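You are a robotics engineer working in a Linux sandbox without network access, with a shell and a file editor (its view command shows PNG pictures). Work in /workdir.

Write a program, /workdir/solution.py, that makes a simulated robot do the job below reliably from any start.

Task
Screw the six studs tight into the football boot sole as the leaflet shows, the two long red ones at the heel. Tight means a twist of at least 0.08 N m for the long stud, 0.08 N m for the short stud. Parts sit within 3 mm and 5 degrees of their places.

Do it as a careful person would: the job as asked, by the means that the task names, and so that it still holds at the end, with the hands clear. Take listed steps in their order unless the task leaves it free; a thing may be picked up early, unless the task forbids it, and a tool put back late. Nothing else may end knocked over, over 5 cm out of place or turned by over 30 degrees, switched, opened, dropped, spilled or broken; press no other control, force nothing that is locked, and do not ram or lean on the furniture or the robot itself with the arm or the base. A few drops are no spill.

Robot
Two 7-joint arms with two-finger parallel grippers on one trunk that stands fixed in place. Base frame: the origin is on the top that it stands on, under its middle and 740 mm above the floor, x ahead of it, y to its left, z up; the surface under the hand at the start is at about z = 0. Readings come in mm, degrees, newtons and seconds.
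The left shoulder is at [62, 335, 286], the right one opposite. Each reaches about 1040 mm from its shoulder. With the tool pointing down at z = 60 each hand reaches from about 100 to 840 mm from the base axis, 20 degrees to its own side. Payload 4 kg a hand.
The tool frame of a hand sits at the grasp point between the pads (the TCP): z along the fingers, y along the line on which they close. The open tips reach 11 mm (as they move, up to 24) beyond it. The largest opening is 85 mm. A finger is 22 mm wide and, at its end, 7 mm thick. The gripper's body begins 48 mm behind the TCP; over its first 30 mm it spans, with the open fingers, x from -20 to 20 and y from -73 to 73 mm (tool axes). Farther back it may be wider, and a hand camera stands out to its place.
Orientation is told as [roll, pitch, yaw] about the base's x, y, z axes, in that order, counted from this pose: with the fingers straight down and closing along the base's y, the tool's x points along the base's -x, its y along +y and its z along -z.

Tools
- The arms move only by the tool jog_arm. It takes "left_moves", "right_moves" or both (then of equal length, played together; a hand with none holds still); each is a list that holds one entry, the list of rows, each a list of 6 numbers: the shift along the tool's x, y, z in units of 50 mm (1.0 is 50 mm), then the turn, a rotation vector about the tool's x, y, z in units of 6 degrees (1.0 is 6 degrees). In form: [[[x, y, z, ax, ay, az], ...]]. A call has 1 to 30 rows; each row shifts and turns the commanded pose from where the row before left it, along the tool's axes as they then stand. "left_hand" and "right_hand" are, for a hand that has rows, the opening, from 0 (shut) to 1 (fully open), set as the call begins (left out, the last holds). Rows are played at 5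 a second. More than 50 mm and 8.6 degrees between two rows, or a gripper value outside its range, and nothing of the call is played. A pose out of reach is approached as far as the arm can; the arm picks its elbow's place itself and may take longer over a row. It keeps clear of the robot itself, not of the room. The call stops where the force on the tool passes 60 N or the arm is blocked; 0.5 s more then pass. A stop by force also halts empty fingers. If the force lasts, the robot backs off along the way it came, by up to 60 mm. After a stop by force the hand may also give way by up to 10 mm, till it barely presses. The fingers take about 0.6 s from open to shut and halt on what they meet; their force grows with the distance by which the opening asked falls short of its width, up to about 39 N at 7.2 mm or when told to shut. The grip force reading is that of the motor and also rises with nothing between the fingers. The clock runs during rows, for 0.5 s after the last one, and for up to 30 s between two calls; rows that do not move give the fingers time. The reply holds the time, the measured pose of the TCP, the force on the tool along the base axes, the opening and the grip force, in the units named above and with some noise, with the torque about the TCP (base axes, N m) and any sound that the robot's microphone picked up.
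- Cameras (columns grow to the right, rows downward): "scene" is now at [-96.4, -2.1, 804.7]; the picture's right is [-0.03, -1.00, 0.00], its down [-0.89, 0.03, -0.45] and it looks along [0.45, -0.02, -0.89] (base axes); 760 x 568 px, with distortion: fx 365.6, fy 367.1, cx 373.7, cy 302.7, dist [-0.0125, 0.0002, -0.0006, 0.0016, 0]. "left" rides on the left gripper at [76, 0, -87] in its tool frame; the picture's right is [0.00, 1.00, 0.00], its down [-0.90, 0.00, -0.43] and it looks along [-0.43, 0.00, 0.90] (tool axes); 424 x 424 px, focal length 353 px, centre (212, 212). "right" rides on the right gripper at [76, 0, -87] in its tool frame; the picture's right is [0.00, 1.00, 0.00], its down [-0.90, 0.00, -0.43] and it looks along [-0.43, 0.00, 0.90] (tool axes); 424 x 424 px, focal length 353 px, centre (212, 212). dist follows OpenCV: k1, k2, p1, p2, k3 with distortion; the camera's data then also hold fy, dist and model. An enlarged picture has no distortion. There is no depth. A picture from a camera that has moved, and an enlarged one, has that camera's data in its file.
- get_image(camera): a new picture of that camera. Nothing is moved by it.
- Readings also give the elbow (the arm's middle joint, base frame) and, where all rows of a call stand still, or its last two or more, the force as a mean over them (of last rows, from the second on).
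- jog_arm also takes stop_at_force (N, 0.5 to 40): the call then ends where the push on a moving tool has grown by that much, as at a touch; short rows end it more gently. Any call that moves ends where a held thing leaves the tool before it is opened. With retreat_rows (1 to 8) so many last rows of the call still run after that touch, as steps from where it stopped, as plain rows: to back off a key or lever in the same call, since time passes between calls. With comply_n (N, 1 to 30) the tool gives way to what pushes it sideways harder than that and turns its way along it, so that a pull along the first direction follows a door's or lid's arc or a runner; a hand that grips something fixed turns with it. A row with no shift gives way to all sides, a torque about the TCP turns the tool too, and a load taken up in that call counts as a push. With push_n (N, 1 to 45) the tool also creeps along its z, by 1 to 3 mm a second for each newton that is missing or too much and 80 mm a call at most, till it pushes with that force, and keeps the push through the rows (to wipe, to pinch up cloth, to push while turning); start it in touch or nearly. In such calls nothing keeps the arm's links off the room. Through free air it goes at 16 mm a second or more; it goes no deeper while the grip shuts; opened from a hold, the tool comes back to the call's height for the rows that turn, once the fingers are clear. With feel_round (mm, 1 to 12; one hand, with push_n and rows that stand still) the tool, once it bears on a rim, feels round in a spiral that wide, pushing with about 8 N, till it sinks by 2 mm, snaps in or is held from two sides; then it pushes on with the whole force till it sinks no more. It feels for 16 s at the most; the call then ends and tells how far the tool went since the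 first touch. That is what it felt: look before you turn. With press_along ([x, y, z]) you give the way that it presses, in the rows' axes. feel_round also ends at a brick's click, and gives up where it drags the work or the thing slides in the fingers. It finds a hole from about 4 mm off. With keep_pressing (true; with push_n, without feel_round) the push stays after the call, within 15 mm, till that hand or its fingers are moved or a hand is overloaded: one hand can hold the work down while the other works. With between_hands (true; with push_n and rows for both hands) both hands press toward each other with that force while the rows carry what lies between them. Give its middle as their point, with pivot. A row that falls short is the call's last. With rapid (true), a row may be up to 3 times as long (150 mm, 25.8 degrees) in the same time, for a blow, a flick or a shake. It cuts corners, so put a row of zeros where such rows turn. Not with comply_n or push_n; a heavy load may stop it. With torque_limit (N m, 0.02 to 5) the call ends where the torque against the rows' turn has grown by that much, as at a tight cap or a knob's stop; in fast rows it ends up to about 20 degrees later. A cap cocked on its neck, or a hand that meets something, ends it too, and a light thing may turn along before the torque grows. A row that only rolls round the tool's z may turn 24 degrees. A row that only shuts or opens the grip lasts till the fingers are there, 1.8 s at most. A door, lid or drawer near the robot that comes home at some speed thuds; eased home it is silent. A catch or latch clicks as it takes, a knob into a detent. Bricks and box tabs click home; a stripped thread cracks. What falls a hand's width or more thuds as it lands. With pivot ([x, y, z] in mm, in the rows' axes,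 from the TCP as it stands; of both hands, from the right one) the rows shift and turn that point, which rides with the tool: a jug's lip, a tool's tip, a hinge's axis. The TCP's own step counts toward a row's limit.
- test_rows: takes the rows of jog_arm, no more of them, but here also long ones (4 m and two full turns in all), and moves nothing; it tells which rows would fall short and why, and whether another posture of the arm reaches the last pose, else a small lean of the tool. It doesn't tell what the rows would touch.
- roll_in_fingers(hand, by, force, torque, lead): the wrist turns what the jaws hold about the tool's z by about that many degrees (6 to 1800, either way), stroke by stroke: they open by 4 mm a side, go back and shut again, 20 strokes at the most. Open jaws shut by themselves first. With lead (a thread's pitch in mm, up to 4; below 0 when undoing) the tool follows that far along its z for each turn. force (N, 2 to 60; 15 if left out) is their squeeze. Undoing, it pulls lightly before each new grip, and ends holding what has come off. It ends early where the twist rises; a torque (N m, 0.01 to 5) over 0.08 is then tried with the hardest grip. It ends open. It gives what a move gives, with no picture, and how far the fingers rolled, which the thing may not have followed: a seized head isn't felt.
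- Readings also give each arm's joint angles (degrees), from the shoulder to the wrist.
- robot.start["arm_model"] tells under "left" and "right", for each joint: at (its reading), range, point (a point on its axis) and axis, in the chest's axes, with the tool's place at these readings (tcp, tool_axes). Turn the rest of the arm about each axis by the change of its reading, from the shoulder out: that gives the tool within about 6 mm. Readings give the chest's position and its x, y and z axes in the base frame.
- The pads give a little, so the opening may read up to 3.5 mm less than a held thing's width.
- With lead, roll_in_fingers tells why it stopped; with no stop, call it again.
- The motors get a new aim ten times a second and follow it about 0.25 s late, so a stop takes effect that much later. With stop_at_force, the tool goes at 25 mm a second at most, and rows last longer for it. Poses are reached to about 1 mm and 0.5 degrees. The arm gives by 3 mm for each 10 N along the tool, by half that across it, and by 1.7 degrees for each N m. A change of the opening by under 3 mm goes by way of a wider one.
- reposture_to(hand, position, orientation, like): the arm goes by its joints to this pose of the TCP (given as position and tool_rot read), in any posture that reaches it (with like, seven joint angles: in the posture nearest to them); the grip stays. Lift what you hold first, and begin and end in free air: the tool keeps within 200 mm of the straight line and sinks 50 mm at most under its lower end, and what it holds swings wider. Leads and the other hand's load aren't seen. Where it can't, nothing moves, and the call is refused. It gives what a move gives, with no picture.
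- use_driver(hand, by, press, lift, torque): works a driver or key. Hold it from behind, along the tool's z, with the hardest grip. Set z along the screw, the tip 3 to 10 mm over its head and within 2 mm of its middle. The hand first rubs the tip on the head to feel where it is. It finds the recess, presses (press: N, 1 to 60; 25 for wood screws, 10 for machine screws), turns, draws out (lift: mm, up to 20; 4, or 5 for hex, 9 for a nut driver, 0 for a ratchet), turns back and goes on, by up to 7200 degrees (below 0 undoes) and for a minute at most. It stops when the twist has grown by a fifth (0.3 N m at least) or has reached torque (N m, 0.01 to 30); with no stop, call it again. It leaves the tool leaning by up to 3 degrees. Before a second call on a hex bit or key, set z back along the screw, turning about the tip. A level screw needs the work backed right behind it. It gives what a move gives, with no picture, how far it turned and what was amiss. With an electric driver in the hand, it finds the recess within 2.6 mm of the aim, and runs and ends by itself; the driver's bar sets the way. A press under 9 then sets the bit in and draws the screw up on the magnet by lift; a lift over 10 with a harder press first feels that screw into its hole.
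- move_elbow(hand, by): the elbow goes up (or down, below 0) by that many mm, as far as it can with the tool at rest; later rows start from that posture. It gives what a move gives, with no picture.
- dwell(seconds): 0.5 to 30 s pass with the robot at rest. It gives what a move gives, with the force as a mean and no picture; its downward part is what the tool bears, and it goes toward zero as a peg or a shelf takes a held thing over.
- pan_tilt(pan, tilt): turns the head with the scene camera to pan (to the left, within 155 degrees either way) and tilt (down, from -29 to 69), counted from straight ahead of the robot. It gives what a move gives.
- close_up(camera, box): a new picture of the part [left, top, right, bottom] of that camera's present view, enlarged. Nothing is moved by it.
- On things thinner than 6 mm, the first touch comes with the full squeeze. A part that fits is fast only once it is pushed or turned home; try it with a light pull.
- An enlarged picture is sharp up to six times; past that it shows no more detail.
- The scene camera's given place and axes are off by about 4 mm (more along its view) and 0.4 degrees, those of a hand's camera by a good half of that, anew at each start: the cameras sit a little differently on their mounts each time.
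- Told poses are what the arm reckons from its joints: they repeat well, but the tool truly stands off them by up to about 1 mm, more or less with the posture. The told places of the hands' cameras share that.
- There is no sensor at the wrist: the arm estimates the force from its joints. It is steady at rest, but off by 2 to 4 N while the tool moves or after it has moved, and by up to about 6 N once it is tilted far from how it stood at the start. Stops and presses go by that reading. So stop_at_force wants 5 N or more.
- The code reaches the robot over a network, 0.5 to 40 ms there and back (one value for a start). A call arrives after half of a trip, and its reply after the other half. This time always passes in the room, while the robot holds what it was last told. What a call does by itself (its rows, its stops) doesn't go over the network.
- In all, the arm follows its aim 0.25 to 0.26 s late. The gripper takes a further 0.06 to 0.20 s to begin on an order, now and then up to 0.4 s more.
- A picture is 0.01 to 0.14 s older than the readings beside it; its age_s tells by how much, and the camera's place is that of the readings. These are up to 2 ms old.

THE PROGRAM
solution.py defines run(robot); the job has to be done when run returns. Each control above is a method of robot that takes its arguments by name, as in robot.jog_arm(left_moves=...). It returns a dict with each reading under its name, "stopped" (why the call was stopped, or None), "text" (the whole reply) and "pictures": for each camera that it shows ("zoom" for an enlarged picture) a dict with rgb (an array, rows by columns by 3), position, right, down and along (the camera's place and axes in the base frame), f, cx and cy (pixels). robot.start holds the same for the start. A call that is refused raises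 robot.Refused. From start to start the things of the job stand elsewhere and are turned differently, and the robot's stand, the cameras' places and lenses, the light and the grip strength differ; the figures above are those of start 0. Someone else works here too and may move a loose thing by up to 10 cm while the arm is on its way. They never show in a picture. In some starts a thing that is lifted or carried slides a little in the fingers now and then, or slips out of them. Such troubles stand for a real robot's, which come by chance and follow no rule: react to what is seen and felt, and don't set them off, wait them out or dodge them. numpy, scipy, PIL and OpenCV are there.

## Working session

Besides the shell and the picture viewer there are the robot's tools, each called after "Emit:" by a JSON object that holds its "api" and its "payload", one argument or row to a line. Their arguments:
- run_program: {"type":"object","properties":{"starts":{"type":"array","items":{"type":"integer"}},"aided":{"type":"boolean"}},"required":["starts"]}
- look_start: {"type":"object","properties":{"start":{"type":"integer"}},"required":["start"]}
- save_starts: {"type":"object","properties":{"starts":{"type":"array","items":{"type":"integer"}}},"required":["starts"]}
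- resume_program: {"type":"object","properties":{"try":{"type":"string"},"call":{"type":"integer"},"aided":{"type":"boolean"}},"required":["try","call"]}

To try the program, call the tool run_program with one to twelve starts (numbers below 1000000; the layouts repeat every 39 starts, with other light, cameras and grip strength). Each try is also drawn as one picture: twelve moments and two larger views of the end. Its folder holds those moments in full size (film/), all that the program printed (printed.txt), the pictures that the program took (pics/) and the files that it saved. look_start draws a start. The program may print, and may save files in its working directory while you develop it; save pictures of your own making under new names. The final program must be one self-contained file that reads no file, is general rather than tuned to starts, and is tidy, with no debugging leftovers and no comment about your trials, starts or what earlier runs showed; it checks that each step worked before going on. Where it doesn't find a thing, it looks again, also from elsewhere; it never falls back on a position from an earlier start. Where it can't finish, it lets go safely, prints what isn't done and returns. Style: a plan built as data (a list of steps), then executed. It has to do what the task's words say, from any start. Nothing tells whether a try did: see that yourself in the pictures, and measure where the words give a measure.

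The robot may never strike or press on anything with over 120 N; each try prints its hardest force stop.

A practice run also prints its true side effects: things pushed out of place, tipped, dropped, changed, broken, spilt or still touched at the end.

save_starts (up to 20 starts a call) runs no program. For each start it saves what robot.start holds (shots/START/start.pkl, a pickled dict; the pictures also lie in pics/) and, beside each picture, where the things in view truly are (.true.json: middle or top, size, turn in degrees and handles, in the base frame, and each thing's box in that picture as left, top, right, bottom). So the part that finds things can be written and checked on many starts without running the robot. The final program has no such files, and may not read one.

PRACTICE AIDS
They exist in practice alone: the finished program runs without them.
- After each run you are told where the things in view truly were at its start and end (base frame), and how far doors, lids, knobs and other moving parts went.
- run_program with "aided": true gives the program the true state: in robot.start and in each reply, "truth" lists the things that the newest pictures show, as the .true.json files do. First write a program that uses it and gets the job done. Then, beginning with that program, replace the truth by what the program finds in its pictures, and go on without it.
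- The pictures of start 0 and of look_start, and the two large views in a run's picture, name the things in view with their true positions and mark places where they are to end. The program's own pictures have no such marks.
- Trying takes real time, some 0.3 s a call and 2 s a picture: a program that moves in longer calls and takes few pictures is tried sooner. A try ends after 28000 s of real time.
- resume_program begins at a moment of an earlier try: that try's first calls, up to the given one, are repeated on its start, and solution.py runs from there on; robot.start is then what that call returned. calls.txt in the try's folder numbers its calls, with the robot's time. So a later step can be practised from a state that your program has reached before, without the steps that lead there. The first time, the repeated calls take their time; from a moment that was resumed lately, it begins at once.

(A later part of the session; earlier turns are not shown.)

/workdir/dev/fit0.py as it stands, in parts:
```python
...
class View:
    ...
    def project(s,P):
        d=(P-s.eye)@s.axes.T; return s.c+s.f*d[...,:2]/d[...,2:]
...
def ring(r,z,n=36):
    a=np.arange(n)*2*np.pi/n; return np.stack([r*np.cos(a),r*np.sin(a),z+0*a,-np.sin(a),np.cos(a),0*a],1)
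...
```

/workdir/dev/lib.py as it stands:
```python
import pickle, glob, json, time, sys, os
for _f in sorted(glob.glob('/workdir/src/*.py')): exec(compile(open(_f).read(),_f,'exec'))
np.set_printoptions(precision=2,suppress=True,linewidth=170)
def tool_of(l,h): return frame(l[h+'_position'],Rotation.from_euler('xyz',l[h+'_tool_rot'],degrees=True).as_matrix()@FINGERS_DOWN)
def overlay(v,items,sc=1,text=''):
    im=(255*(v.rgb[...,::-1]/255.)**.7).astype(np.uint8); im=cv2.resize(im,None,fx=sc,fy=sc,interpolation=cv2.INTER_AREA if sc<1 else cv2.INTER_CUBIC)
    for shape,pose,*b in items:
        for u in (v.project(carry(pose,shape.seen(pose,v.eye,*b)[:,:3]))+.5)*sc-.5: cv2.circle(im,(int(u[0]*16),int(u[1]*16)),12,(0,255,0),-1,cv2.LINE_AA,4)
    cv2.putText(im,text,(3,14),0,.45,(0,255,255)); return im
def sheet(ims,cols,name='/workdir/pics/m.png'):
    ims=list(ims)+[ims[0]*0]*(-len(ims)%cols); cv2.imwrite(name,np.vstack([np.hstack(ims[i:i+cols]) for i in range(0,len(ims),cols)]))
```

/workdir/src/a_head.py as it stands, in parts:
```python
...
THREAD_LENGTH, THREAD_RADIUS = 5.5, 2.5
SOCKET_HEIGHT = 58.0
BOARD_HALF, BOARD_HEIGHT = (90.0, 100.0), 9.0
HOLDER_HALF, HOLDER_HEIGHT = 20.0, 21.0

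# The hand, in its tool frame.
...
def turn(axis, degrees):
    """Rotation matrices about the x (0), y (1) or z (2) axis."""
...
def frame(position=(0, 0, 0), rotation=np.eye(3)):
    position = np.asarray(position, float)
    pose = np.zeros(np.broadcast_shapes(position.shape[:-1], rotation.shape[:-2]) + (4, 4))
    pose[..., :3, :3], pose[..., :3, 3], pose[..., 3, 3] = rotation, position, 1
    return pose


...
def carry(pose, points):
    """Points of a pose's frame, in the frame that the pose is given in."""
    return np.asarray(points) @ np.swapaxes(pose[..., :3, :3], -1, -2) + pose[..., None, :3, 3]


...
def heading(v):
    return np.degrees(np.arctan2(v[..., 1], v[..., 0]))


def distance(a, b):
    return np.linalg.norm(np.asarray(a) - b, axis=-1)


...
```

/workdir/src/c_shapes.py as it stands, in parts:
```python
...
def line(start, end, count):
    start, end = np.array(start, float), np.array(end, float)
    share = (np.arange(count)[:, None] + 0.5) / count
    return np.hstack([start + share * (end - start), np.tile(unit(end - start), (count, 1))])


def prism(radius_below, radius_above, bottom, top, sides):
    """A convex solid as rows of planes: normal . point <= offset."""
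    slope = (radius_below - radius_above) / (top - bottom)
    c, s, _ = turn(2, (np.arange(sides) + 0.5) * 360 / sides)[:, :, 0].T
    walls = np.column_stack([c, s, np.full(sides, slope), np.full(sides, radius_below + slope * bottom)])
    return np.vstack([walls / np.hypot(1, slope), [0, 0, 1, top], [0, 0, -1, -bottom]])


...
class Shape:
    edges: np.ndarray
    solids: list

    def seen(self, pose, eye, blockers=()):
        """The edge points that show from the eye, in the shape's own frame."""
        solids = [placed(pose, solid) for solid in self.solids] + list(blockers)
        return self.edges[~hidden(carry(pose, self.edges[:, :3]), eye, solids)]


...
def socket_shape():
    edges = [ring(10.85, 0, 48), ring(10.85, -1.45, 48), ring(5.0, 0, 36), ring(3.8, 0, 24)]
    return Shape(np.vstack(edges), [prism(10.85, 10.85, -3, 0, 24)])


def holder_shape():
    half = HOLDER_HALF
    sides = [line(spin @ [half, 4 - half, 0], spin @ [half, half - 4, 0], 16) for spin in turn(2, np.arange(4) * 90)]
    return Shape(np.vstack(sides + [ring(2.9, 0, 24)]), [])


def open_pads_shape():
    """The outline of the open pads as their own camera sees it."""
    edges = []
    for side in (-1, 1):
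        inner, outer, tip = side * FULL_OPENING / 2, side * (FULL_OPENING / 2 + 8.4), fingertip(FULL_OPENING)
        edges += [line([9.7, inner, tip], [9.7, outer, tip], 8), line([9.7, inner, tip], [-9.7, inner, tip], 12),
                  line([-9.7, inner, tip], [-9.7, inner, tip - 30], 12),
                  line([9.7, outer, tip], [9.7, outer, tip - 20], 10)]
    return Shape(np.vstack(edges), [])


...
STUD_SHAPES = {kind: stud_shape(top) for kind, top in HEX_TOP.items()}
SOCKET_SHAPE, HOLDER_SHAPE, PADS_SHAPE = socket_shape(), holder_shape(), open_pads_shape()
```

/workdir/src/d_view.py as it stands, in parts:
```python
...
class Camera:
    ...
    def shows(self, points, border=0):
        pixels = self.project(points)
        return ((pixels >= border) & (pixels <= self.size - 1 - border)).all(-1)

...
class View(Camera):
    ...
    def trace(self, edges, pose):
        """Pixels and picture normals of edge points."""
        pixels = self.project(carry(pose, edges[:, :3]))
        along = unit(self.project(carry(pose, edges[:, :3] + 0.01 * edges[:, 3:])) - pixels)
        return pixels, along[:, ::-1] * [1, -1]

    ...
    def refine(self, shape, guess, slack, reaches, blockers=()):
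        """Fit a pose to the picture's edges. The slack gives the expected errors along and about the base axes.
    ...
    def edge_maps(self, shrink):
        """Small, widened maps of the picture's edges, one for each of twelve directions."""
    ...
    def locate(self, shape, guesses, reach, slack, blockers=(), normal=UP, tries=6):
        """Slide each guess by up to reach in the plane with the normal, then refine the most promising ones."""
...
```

View /workdir/pics/m.png

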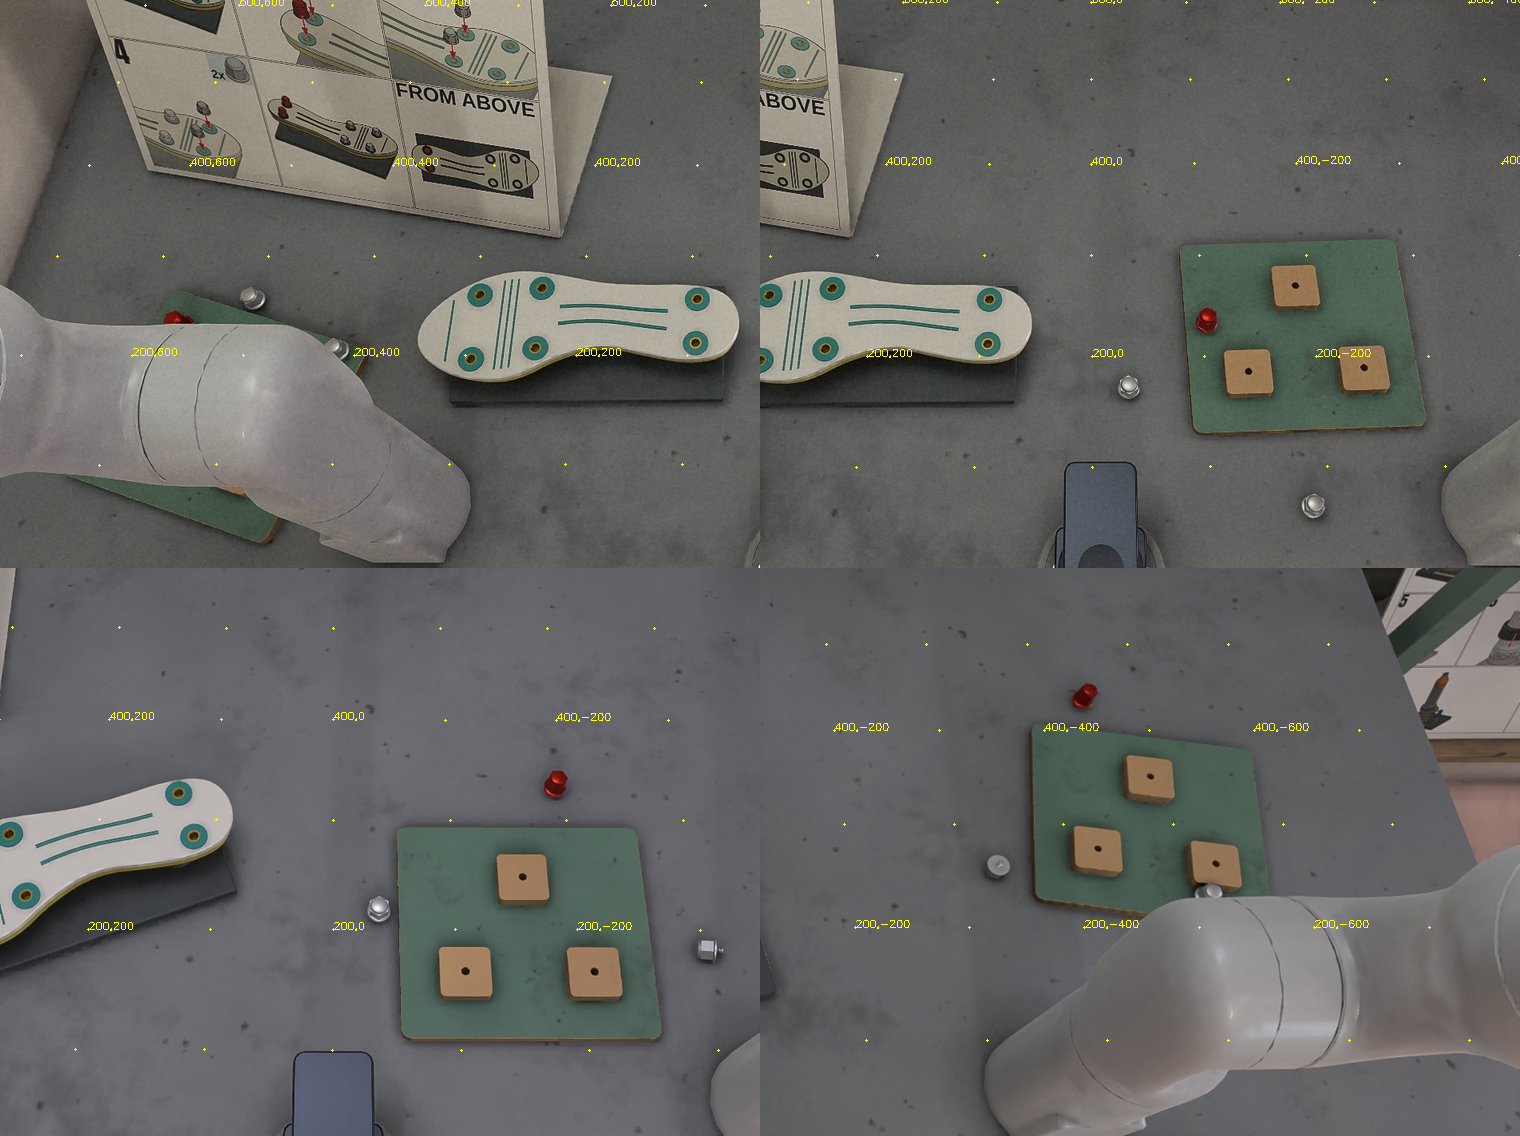

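```bash
cd /workdir; cat dev/fit0.py | grep -n -i pad | head; cat > /tmp/a.py <<'E'
exec(open('dev/lib.py').read())
from scipy.optimize import least_squares
SK=np.array([(87.8,-26),(87.8,33.3),(35,-32),(35,23.6),(-100,-21.3),(-100,19.2)])
ims=[]
for s,k in ((7,1),(2,2),(15,2)):
    D=pickle.load(open(f'runs/010_start{s}/scene.pkl','rb'))
    p,T=D[k]; v=View(p,p['position']); t=[t for t in T if t['name']=='boot sole'][0]
    sh=Shape(np.vstack([ring(10.85,58,24)+[*c,0,0,0,0] for c in SK]),[])
    sc,P=v.locate(sh,[frame([*t['centre'][:2],0],turn(2,t['yaw']))],15,[5,5,5,.1,.1,3]); print(sc,P[:3,3],t['centre'])
    for z in (56.5,6):
        X,Y=np.meshgrid(np.arange(-160,160,.5),np.arange(80,-80,-.5))
        uv=v.project(carry(P,np.stack([X,Y,X*0+z],-1).reshape(-1,3))).reshape(*X.shape,2).astype(np.float32)
        im=cv2.remap(v.rgb[...,::-1].copy(),uv,None,cv2.INTER_CUBIC)
        if z>50:
            g=im.min(-1); m=(g>(np.percentile(g,90)+np.percentile(g,30))/2).astype(np.uint8); c=max(cv2.findContours(m,0,1)[0],key=len)
            ap=cv2.approxPolyDP(c,1.6,True)[:,0]; print([(round(-160+a/2),round(80-b/2)) for a,b in ap])
        im=(255*(im/255)**.6).astype(np.uint8)
        for x in range(-150,160,25):
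            for y in range(-75,80,25): cv2.circle(im,((x+160)*2,(80-y)*2),1,(0,0,255),-1)
        ims.append(im)
sheet(ims,2)
E
python3 /tmp/a.py
```

```text
66:def pad_edges(h,tip,t=7.3,hw=11):
0.9436871175098452 [210.16 187.57  -3.7 ] [205.0, 194.0, 29.0]
[(136, 14), (134, 22), (128, 30), (118, 38), (105, 45), (97, 46), (90, 50), (62, 50), (48, 47), (44, 44), (34, 40), (34, 40), (32, 38), (29, 38), (22, 32), (-3, 23), (-14, 21), (-32, 22), (-78, 32), (-102, 33), (-114, 32), (-126, 26), (-132, 18), (-136, 10), (-136, -6), (-132, -16), (-125, -26), (-116, -30), (-107, -34), (-82, -36), (-44, -36), (-28, -36), (-5, -40), (38, -48), (59, -49), (69, -48), (87, -42), (100, -35), (112, -28), (122, -18), (132, -6), (136, 7)]
0.9540615687722378 [206.03 111.73  -0.84] [205.0, 116.0, 29.0]
[(136, 14), (135, 20), (129, 30), (119, 38), (109, 43), (100, 46), (84, 50), (62, 50), (54, 48), (44, 44), (30, 36), (4, 24), (-12, 21), (-34, 22), (-60, 28), (-87, 32), (-100, 32), (-113, 30), (-122, 26), (-131, 18), (-134, 13), (-135, 6), (-136, -6), (-134, -14), (-128, -24), (-124, -28), (-110, -34), (-88, -36), (-86, -37), (-84, -36), (-83, -37), (-44, -36), (-41, -38), (-14, -38), (41, -50), (53, -51), (60, -50), (60, -50), (64, -50), (66, -49), (68, -50), (72, -48), (77, -48), (89, -43), (111, -30), (126, -15), (131, -8), (136, 6)]
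0.9474274482163688 [241.43 -43.87   3.64] [243.0, -40.0, 29.0]
[(136, 15), (134, 22), (128, 30), (120, 36), (107, 44), (82, 50), (68, 50), (50, 46), (11, 28), (-3, 23), (-14, 21), (-34, 22), (-79, 32), (-97, 33), (-112, 32), (-121, 28), (-128, 22), (-136, 11), (-137, -4), (-134, -15), (-128, -22), (-122, -28), (-110, -33), (-91, -36), (-28, -36), (-4, -40), (31, -48), (45, -50), (57, -50), (72, -48), (85, -43), (98, -37), (113, -26), (126, -14), (132, -6), (136, 5)]
```

View /workdir/pics/m.png

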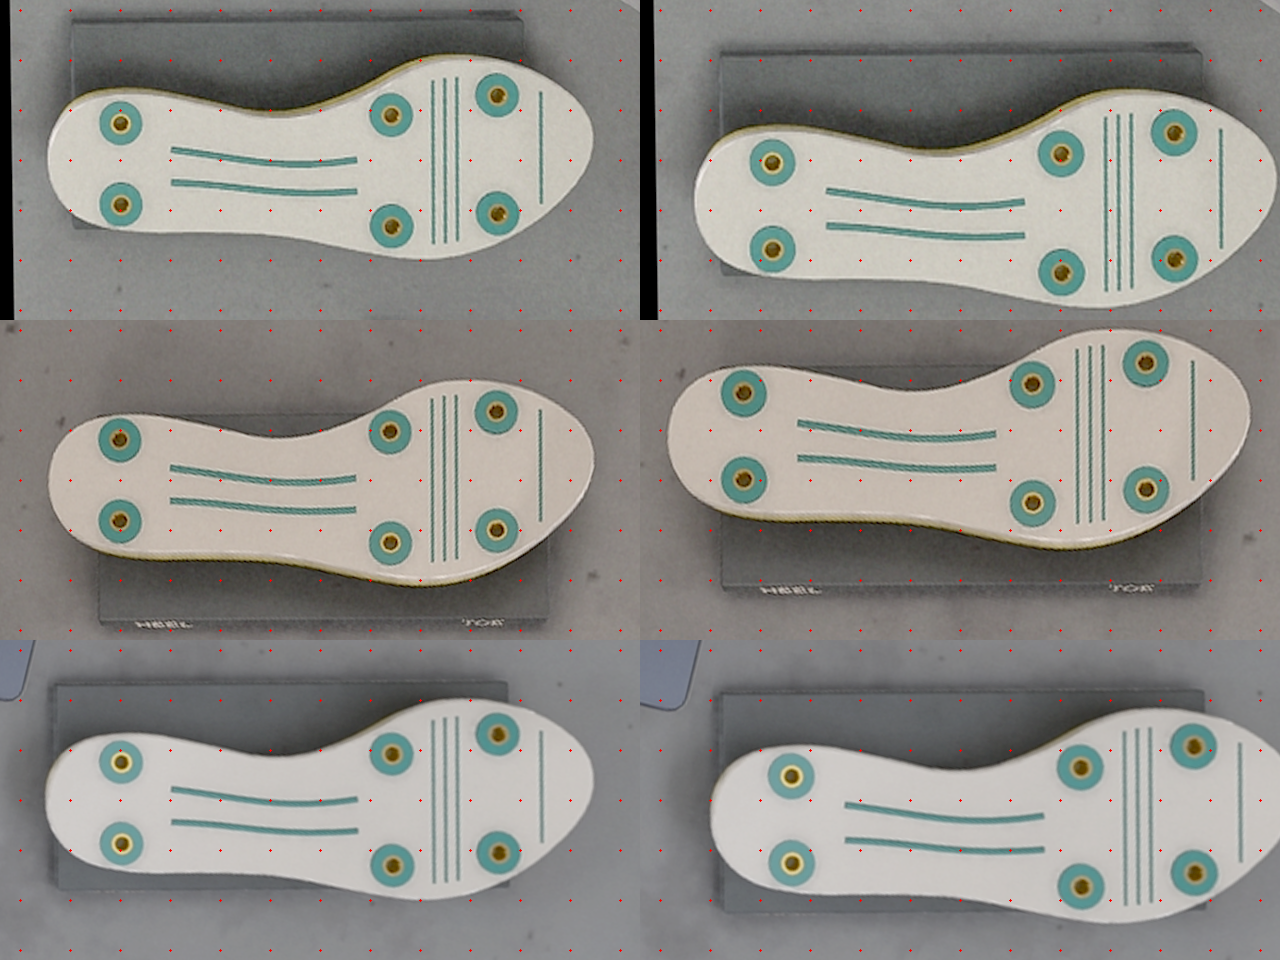

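```bash
cd /workdir; python3 - <<'E'
import re
p='src/a_head.py'; s=open(p).read()
s=s.replace('''SOCKET_HEIGHT = 58.0
BOARD_HALF, BOARD_HEIGHT = (90.0, 100.0), 9.0
HOLDER_HALF, HOLDER_HEIGHT = 20.0, 21.0
''','''SOLE_HEIGHT, SOCKET_HEIGHT = 56.5, 58.0
SOLE_OUTLINE = [(136, 12), (132, 26), (119, 38), (100, 46.5), (80, 50.5), (62, 50), (44, 44), (0, 24), (-18, 21),
                (-36, 22.5), (-80, 32), (-100, 33), (-114, 31), (-126, 25), (-133, 15), (-136.5, 0), (-134, -14),
                (-126, -25), (-112, -33), (-90, -36), (-30, -36), (35, -48.5), (55, -50), (72, -48), (88, -43),
                (110, -29), (125, -15), (134, -2)]
SOCKETS = {"heel 1": (-100.0, -21.3), "heel 2": (-100.0, 19.2), "middle 1": (35.0, -32.0), "middle 2": (35.0, 23.6),
           "toe 1": (87.8, -26.0), "toe 2": (87.8, 33.3)}
BOARD_HALF, BOARD_HEIGHT = (90.0, 100.0), 9.0
HOLDERS, HOLDER_HALF, HOLDER_HEIGHT = [(40.0, 0.0), (-39.5, 50.0), (-39.5, -50.0)], 20.0, 21.0
TABLE_SIZE = (800.0, 1200.0)
LEAFLET_HALF, LEAFLET_LEAN, LEAFLET_HEIGHT = 210.0, 134.0, 265.0
''')
open(p,'w').write(s)
p='src/c_shapes.py'; s=open(p).read()
s=s.replace('''def prism(''','''def outline(corners, step):
    """Edge points round a closed polygon."""
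    return np.vstack([line(a, b, int(distance(a, b) / step) + 1) for a, b in zip(corners, np.roll(corners, -1, 0))])


def rectangle(middle, half, z, step):
    return outline([[*(np.multiply(half, signs) + middle), z] for signs in ((1, 1), (-1, 1), (-1, -1), (1, -1))], step)


def prism(''')
s=s.replace('''    solids: list

''','''    solids: list = field(default_factory=list)

''')
s=re.sub(r'def holder_shape\(\):.*?\n\n\n','''def board_shape():
    edges = [rectangle((0, 0), BOARD_HALF, BOARD_HEIGHT, 12)]
    return Shape(np.vstack(edges + [rectangle(place, HOLDER_HALF, HOLDER_HEIGHT, 7) for place in HOLDERS]))


def sole_shape():
    rings = [ring(10.85, SOCKET_HEIGHT, 10) + [x, y, 0, 0, 0, 0] for x, y in SOCKETS.values()]
    return Shape(np.vstack(rings + [outline([(x, y, SOLE_HEIGHT) for x, y in SOLE_OUTLINE], 10)]))


def leaflet_shape():
    foot, top = (0, LEAFLET_HALF, 0), (LEAFLET_LEAN, LEAFLET_HALF, LEAFLET_HEIGHT)
    return Shape(outline(np.array([foot, top, top, foot]) * [[1, 1, 1], [1, 1, 1], [1, -1, 1], [1, -1, 1]], 15))


''',s,flags=re.S)
s=s.replace("return Shape(np.vstack(edges), [])","return Shape(np.vstack(edges))")
s=s.replace('''SOCKET_SHAPE, HOLDER_SHAPE, PADS_SHAPE = socket_shape(), holder_shape(), open_pads_shape()
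''','''SOCKET_SHAPE, PADS_SHAPE = socket_shape(), open_pads_shape()
BOARD_SHAPE, SOLE_SHAPE, LEAFLET_SHAPE = board_shape(), sole_shape(), leaflet_shape()
TABLE_SHAPE = Shape(rectangle(-np.array(TABLE_SIZE) / 2, np.array(TABLE_SIZE) / 2, 0, 25))
''')
open(p,'w').write(s)
p='src/d_view.py'; s=open(p).read()
s=s.replace("return pixels, along[:, ::-1] * [1, -1]","return pixels, along[..., ::-1] * [1, -1]")
s=s.rstrip('\n')+'''

    def search(self, shape, poses, step, slack, tries=4):
        """Like locate, for large shapes: try each of many poses that lie about a step apart."""
        scale = self.scale(poses[len(poses) // 2, :3, 3])
        shrink = max(1, round(0.4 * step * scale))
        maps = np.pad(self.edge_maps(shrink), ((0, 0), (1, 1), (1, 1)), constant_values=0.15)
        matches = []
        for batch in np.array_split(poses, len(poses) // 1000 + 1):
            pixels, normals = self.trace(shape.edges, batch)
            cells = np.clip(np.round(pixels / shrink) + 1, 0, np.array(maps.shape[:0:-1]) - 1).astype(int)
            matches.extend(maps[np.round(heading(normals) / 15).astype(int) % 12, cells[..., 1], cells[..., 0]].mean(1))
        reaches = np.maximum(scale * step * np.array([0.8, 0.6, 0.4, 0.3, 0.2, 0.1]), 2.0)
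        fits = [self.refine(shape, poses[i], slack, reaches) for i in np.argsort(matches)[::-1][:tries]]
        return max(fits, key=lambda fit: fit[0] * self.shows(carry(fit[1], shape.edges[:, :3])).mean())


'''
open(p,'w').write(s)
E
cat >> dev/lib.py <<'E'
def start_view(s):
    d=pickle.load(open(f'/workdir/shots/{s}/start.pkl','rb')); p=dict(d['pictures']['scene'])
    K=np.array([[p['f'],0,p['cx']-.5],[0,p.get('fy',p['f']),p['cy']-.5],[0,0,1]]); N=K.copy(); N[1,1]=N[0,0]
    p['rgb']=cv2.undistort(p['rgb'],K,np.array(p.get('dist',[0]*5),float),None,N)
    return View(p,p['position']), json.load(open(f'/workdir/shots/{s}/pics/000_scene.true.json'))['things']
E
cat > /tmp/a.py <<'E'
exec(open('dev/lib.py').read())
def poses_on_grid(xs,ys,yaws=(0,)):
    x,y,a=(g.ravel() for g in np.meshgrid(xs,ys,yaws)); return frame(np.column_stack([x,y,0*x]),turn(2,a))
ims=[]
for s in range(39):
    v,T=start_view(s); t0=time.time()
    if s in (2,7,15,23): p,T=pickle.load(open(f'runs/010_start{s}/scene.pkl','rb'))[0]; v=View(p,p['position'])
    sc,P=v.search(TABLE_SHAPE,poses_on_grid(np.arange(560,900,10),np.arange(400,860,10)),10,[10,10,.1,.1,.1,1])
    X,Y=P[:2,3]
    s2,L=v.search(LEAFLET_SHAPE,poses_on_grid(np.arange(X-400,X-120,12),np.arange(Y-1000,Y-190,14),np.arange(-15,16,3)),14,[10,10,.1,.1,.1,3])
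    t=[t for t in T if t['name']=='studding leaflet']
    print(s,round(sc,2),P[:2,3].round(),round(heading(P[:3,0]),1),'|',round(s2,2),(carry(L,[[96.5,0,0]])[0,:2]-t[0]['centre'][:2]).round() if t else L[:2,3],round(heading(L[:3,0])-90-(t[0]['yaw'] if t else 0)),'gap',(X-L[0,3]).round(),(Y-L[1,3]).round(),round(time.time()-t0,1))
    if s in(0,2,7,15,23,26): ims.append(overlay(v,[(TABLE_SHAPE,P),(LEAFLET_SHAPE,L)],text=str(s)))
sheet(ims,2)
E
python3 /tmp/a.py
```

```text
0 0.55 [752. 506.] -0.1 | 0.74 [9. 4.] 0 gap 220.0 320.0 0.3
1 0.43 [761. 640.] -0.3 | 0.53 [12. -7.] 0 gap 223.0 226.0 0.3
2 0.61 [746. 646.] 0.3 | 0.75 [537.96 399.37] -89 gap 208.0 246.0 0.3
3 0.49 [692. 709.] 0.3 | 0.61 [-0.  2.] 0 gap 241.0 339.0 0.3
4 0.49 [697. 691.] -0.3 | 0.5 [ 3. -9.] -1 gap 252.0 229.0 0.3
5 0.6 [695. 596.] -0.0 | 0.7 [ 1. -1.] 0 gap 248.0 309.0 0.3
6 0.62 [693. 704.] 0.1 | 0.71 [-4.  3.] 0 gap 236.0 300.0 0.3
7 0.54 [653. 740.] -0.0 | 0.68 [357.59 429.88] -101 gap 296.0 310.0 0.3
8 0.61 [752. 543.] -0.3 | 0.62 [ 8. -4.] -2 gap 224.0 290.0 0.3
9 0.6 [704. 604.] -0.1 | 0.68 [6. 2.] 0 gap 238.0 316.0 0.3
10 0.53 [751. 644.] -0.2 | 0.59 [ 3. -7.] 0 gap 236.0 244.0 0.3
11 0.56 [742. 656.] 0.4 | 0.68 [0. 3.] 1 gap 232.0 287.0 0.3
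12 0.52 [745. 547.] 0.5 | 0.57 [12.  8.] 2 gap 200.0 231.0 0.3
13 0.5 [745. 649.] 0.0 | 0.67 [4. 0.] 1 gap 276.0 323.0 0.3
14 0.48 [744. 741.] -0.1 | 0.71 [6. 4.] 1 gap 212.0 299.0 0.3
15 0.6 [744. 448.] 0.1 | 0.74 [496.7  118.83] -95 gap 248.0 329.0 0.3
16 0.51 [740. 756.] 0.3 | 0.74 [-3.  4.] 0 gap 281.0 330.0 0.3
17 0.51 [761. 653.] -0.5 | 0.54 [19.  1.] -1 gap 232.0 239.0 0.3
18 0.52 [689. 654.] 0.4 | 0.64 [-11.  -1.] 0 gap 246.0 257.0 0.3
19 0.58 [750. 640.] -0.4 | 0.73 [ 2. -7.] 0 gap 238.0 333.0 0.3
20 0.51 [752. 703.] -0.3 | 0.65 [8. 2.] 0 gap 262.0 244.0 0.3
21 0.6 [696. 611.] 0.3 | 0.59 [5. 7.] 0 gap 250.0 237.0 0.3
22 0.57 [750. 650.] -0.4 | 0.62 [ 9. -1.] 0 gap 228.0 322.0 0.3
23 0.55 [648. 748.] -0.1 | 0.6 [394.36 509.6 ] -89 gap 253.0 239.0 0.3
24 0.56 [751. 695.] -0.4 | 0.64 [ 7. -4.] 0 gap 228.0 315.0 0.3
25 0.48 [748. 642.] -0.2 | 0.63 [ 7. -5.] 0 gap 255.0 309.0 0.3
26 0.54 [649. 753.] 0.1 | 0.71 [362.79 431.36] -93 gap 287.0 322.0 0.3
27 0.46 [743. 558.] 0.4 | 0.64 [-2.  2.] -1 gap 240.0 272.0 0.3
28 0.47 [754. 637.] 0.0 | 0.73 [13.  0.] 1 gap 241.0 256.0 0.3
29 0.54 [690. 701.] 0.1 | 0.73 [-5.  1.] 0 gap 238.0 293.0 0.3
30 0.53 [752. 643.] -0.6 | 0.69 [ 7. -6.] -1 gap 252.0 304.0 0.3
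31 0.55 [704. 689.] -0.5 | 0.63 [  6. -10.] -1 gap 244.0 226.0 0.3
32 0.54 [757. 640.] -0.5 | 0.76 [12. -6.] 0 gap 255.0 365.0 0.3
33 0.45 [734. 688.] -0.1 | 0.59 [ 2. -9.] 1 gap 210.0 370.0 0.3
34 0.65 [698. 508.] 0.2 | 0.68 [6. 7.] 0 gap 227.0 299.0 0.3
35 0.52 [702. 604.] -0.0 | 0.69 [9. 1.] 0 gap 287.0 290.0 0.3
36 0.64 [745. 547.] -0.5 | 0.66 [-3. -4.] 0 gap 246.0 281.0 0.3
37 0.51 [702. 512.] 0.2 | 0.59 [10.  7.] 0 gap 279.0 259.0 0.3
38 0.57 [699. 705.] -0.2 | 0.6 [6. 3.] 0 gap 265.0 303.0 0.3
```

View /workdir/pics/m.png

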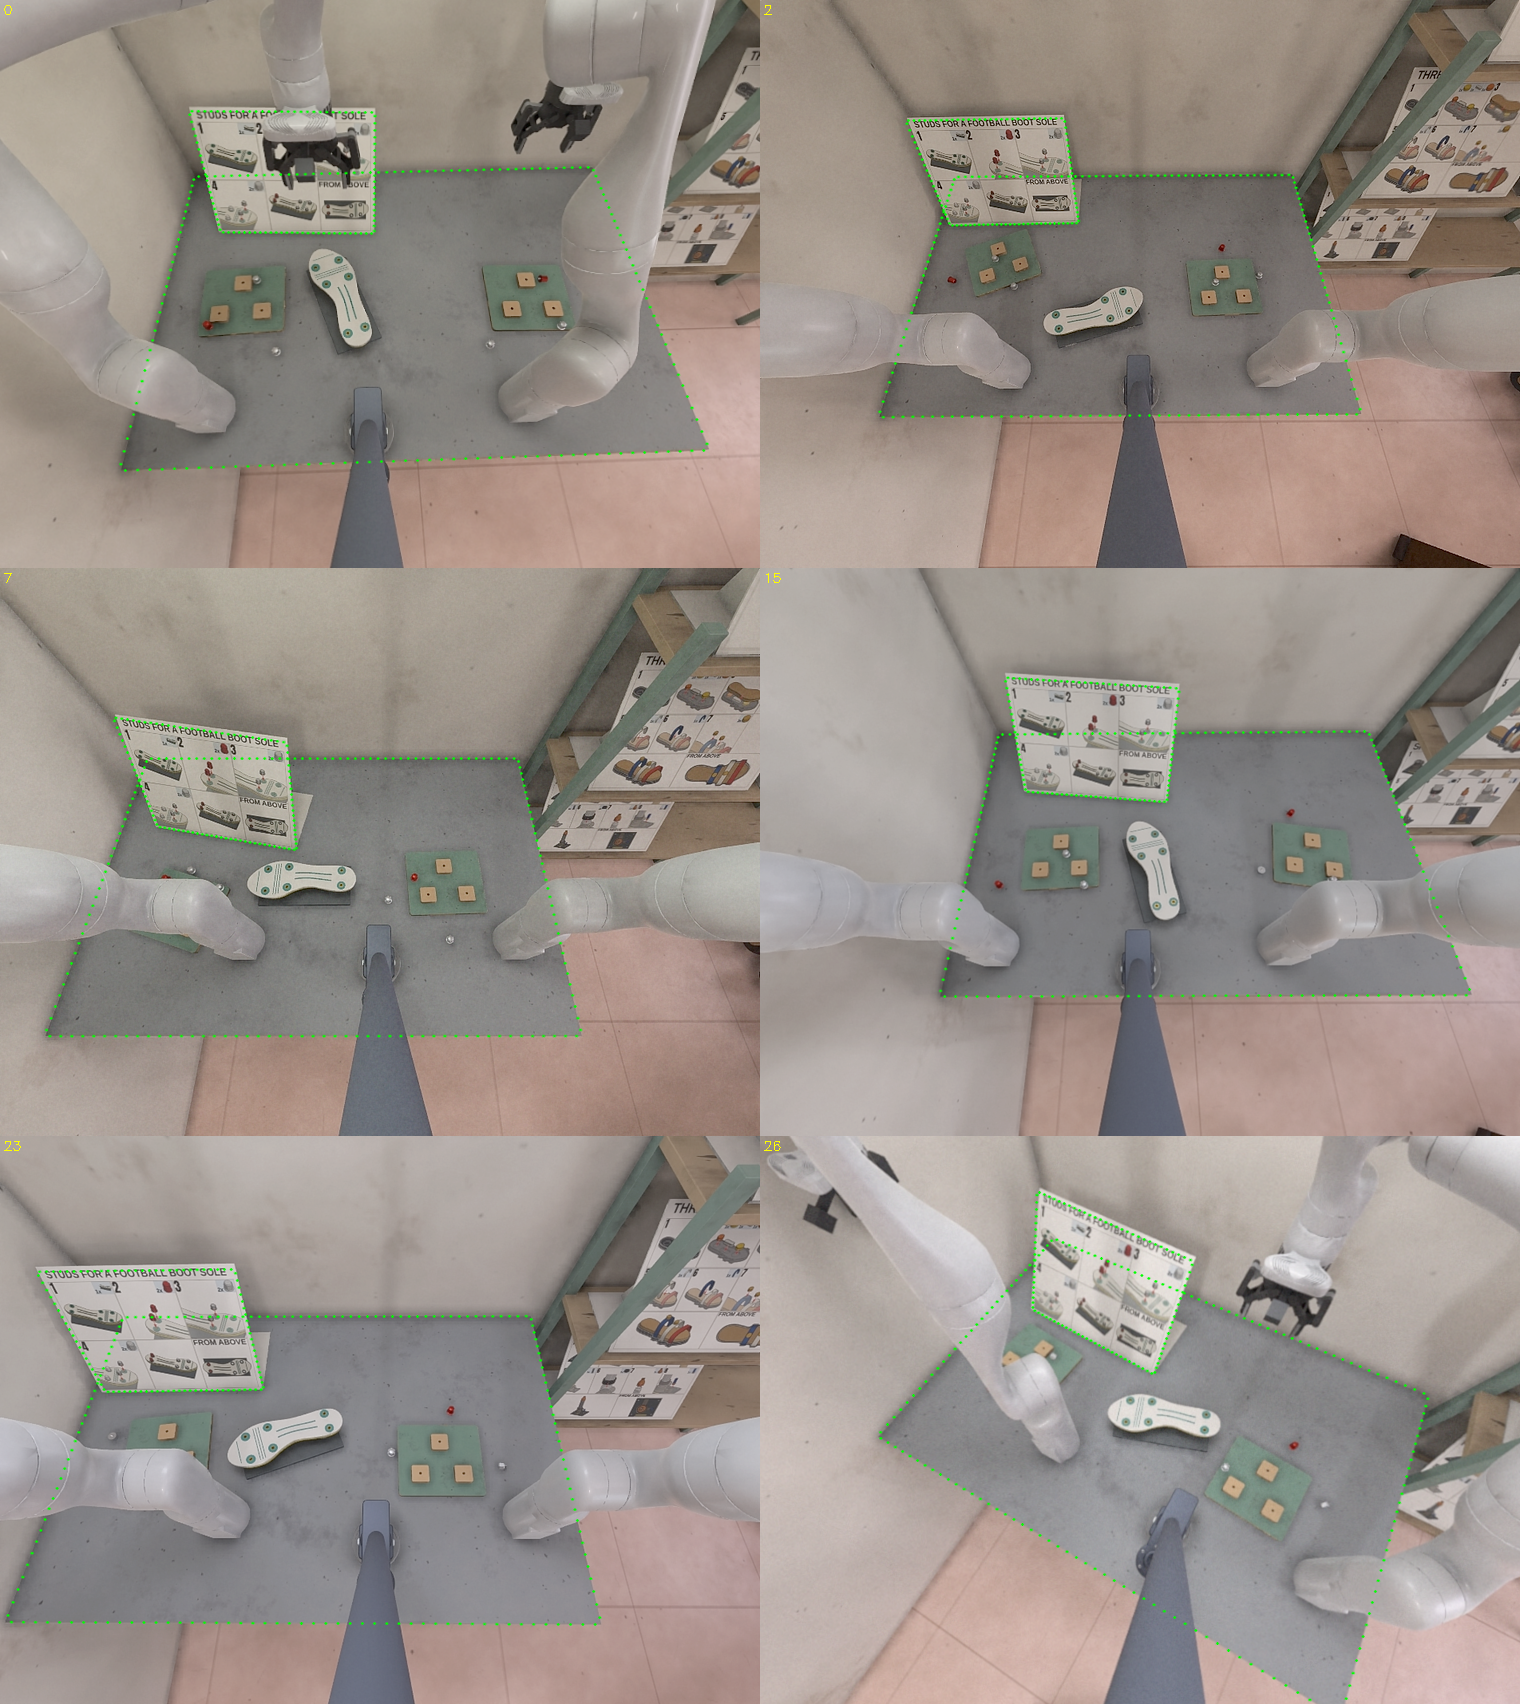

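```bash
cd /workdir; cat > /tmp/a.py <<'E'
exec(open('dev/lib.py').read())
def poses_on_grid(xs,ys,yaws=(0,)):
    x,y,a=(g.ravel() for g in np.meshgrid(xs,ys,yaws)); return frame(np.column_stack([x,y,0*x]),turn(2,a))
V=[start_view(s) for s in range(0,39,3)]
for lean,H in ((134,265),(110,265),(96,265),(80,265),(70,265),(96,275)):
    LEAFLET_LEAN,LEAFLET_HEIGHT=lean,H; sh=leaflet_shape(); r=[]
    for v,T in V:
        t=[t for t in T if t['name']=='studding leaflet'][0]
        s2,L=v.search(sh,poses_on_grid(t['centre'][0]-96+np.arange(-36,40,12),t['centre'][1]+np.arange(-28,30,14),np.arange(-15,16,3)),14,[10,10,.1,.1,.1,3])
        r.append([s2,*(carry(L,[[96.5,0,0]])[0,:2]-t['centre'][:2])])
    print(lean,H,np.mean(r,0),np.std(r,0))
E
python3 /tmp/a.py
```

```text
134 265 [0.65 2.4  0.03] [0.06 6.1  4.79]
110 265 [ 0.59  2.   -2.3 ] [0.06 6.41 5.24]
96 265 [ 0.56  5.37 -1.4 ] [ 0.05 11.52  5.72]
80 265 [ 0.51  2.19 -2.29] [0.05 6.19 5.44]
70 265 [ 0.5   1.97 -3.46] [0.05 6.36 5.55]
96 275 [ 0.57  2.15 -2.85] [0.05 6.25 5.57]
```

```bash
cd /workdir; sed -i 's/for lean,H in .*/for lean,H in ((134,265),(150,265),(165,265),(180,265),(134,275),(150,275),(134,285),(120,275)):/' /tmp/a.py; python3 /tmp/a.py
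```

```text
134 265 [0.65 2.4  0.03] [0.06 6.1  4.79]
150 265 [0.72 1.55 1.73] [0.07 6.93 4.96]
165 265 [ 0.67 -6.31  2.04] [0.07 8.3  4.87]
180 265 [ 0.54 -0.6   3.44] [0.02 8.04 5.36]
134 275 [ 0.69  2.11 -0.36] [0.08 6.72 4.82]
150 275 [ 0.67 -4.65  0.  ] [0.07 7.92 4.92]
134 285 [ 0.57  0.81 -1.38] [0.04 8.03 4.89]
120 275 [ 0.59  1.85 -2.08] [0.06 7.04 4.37]
```

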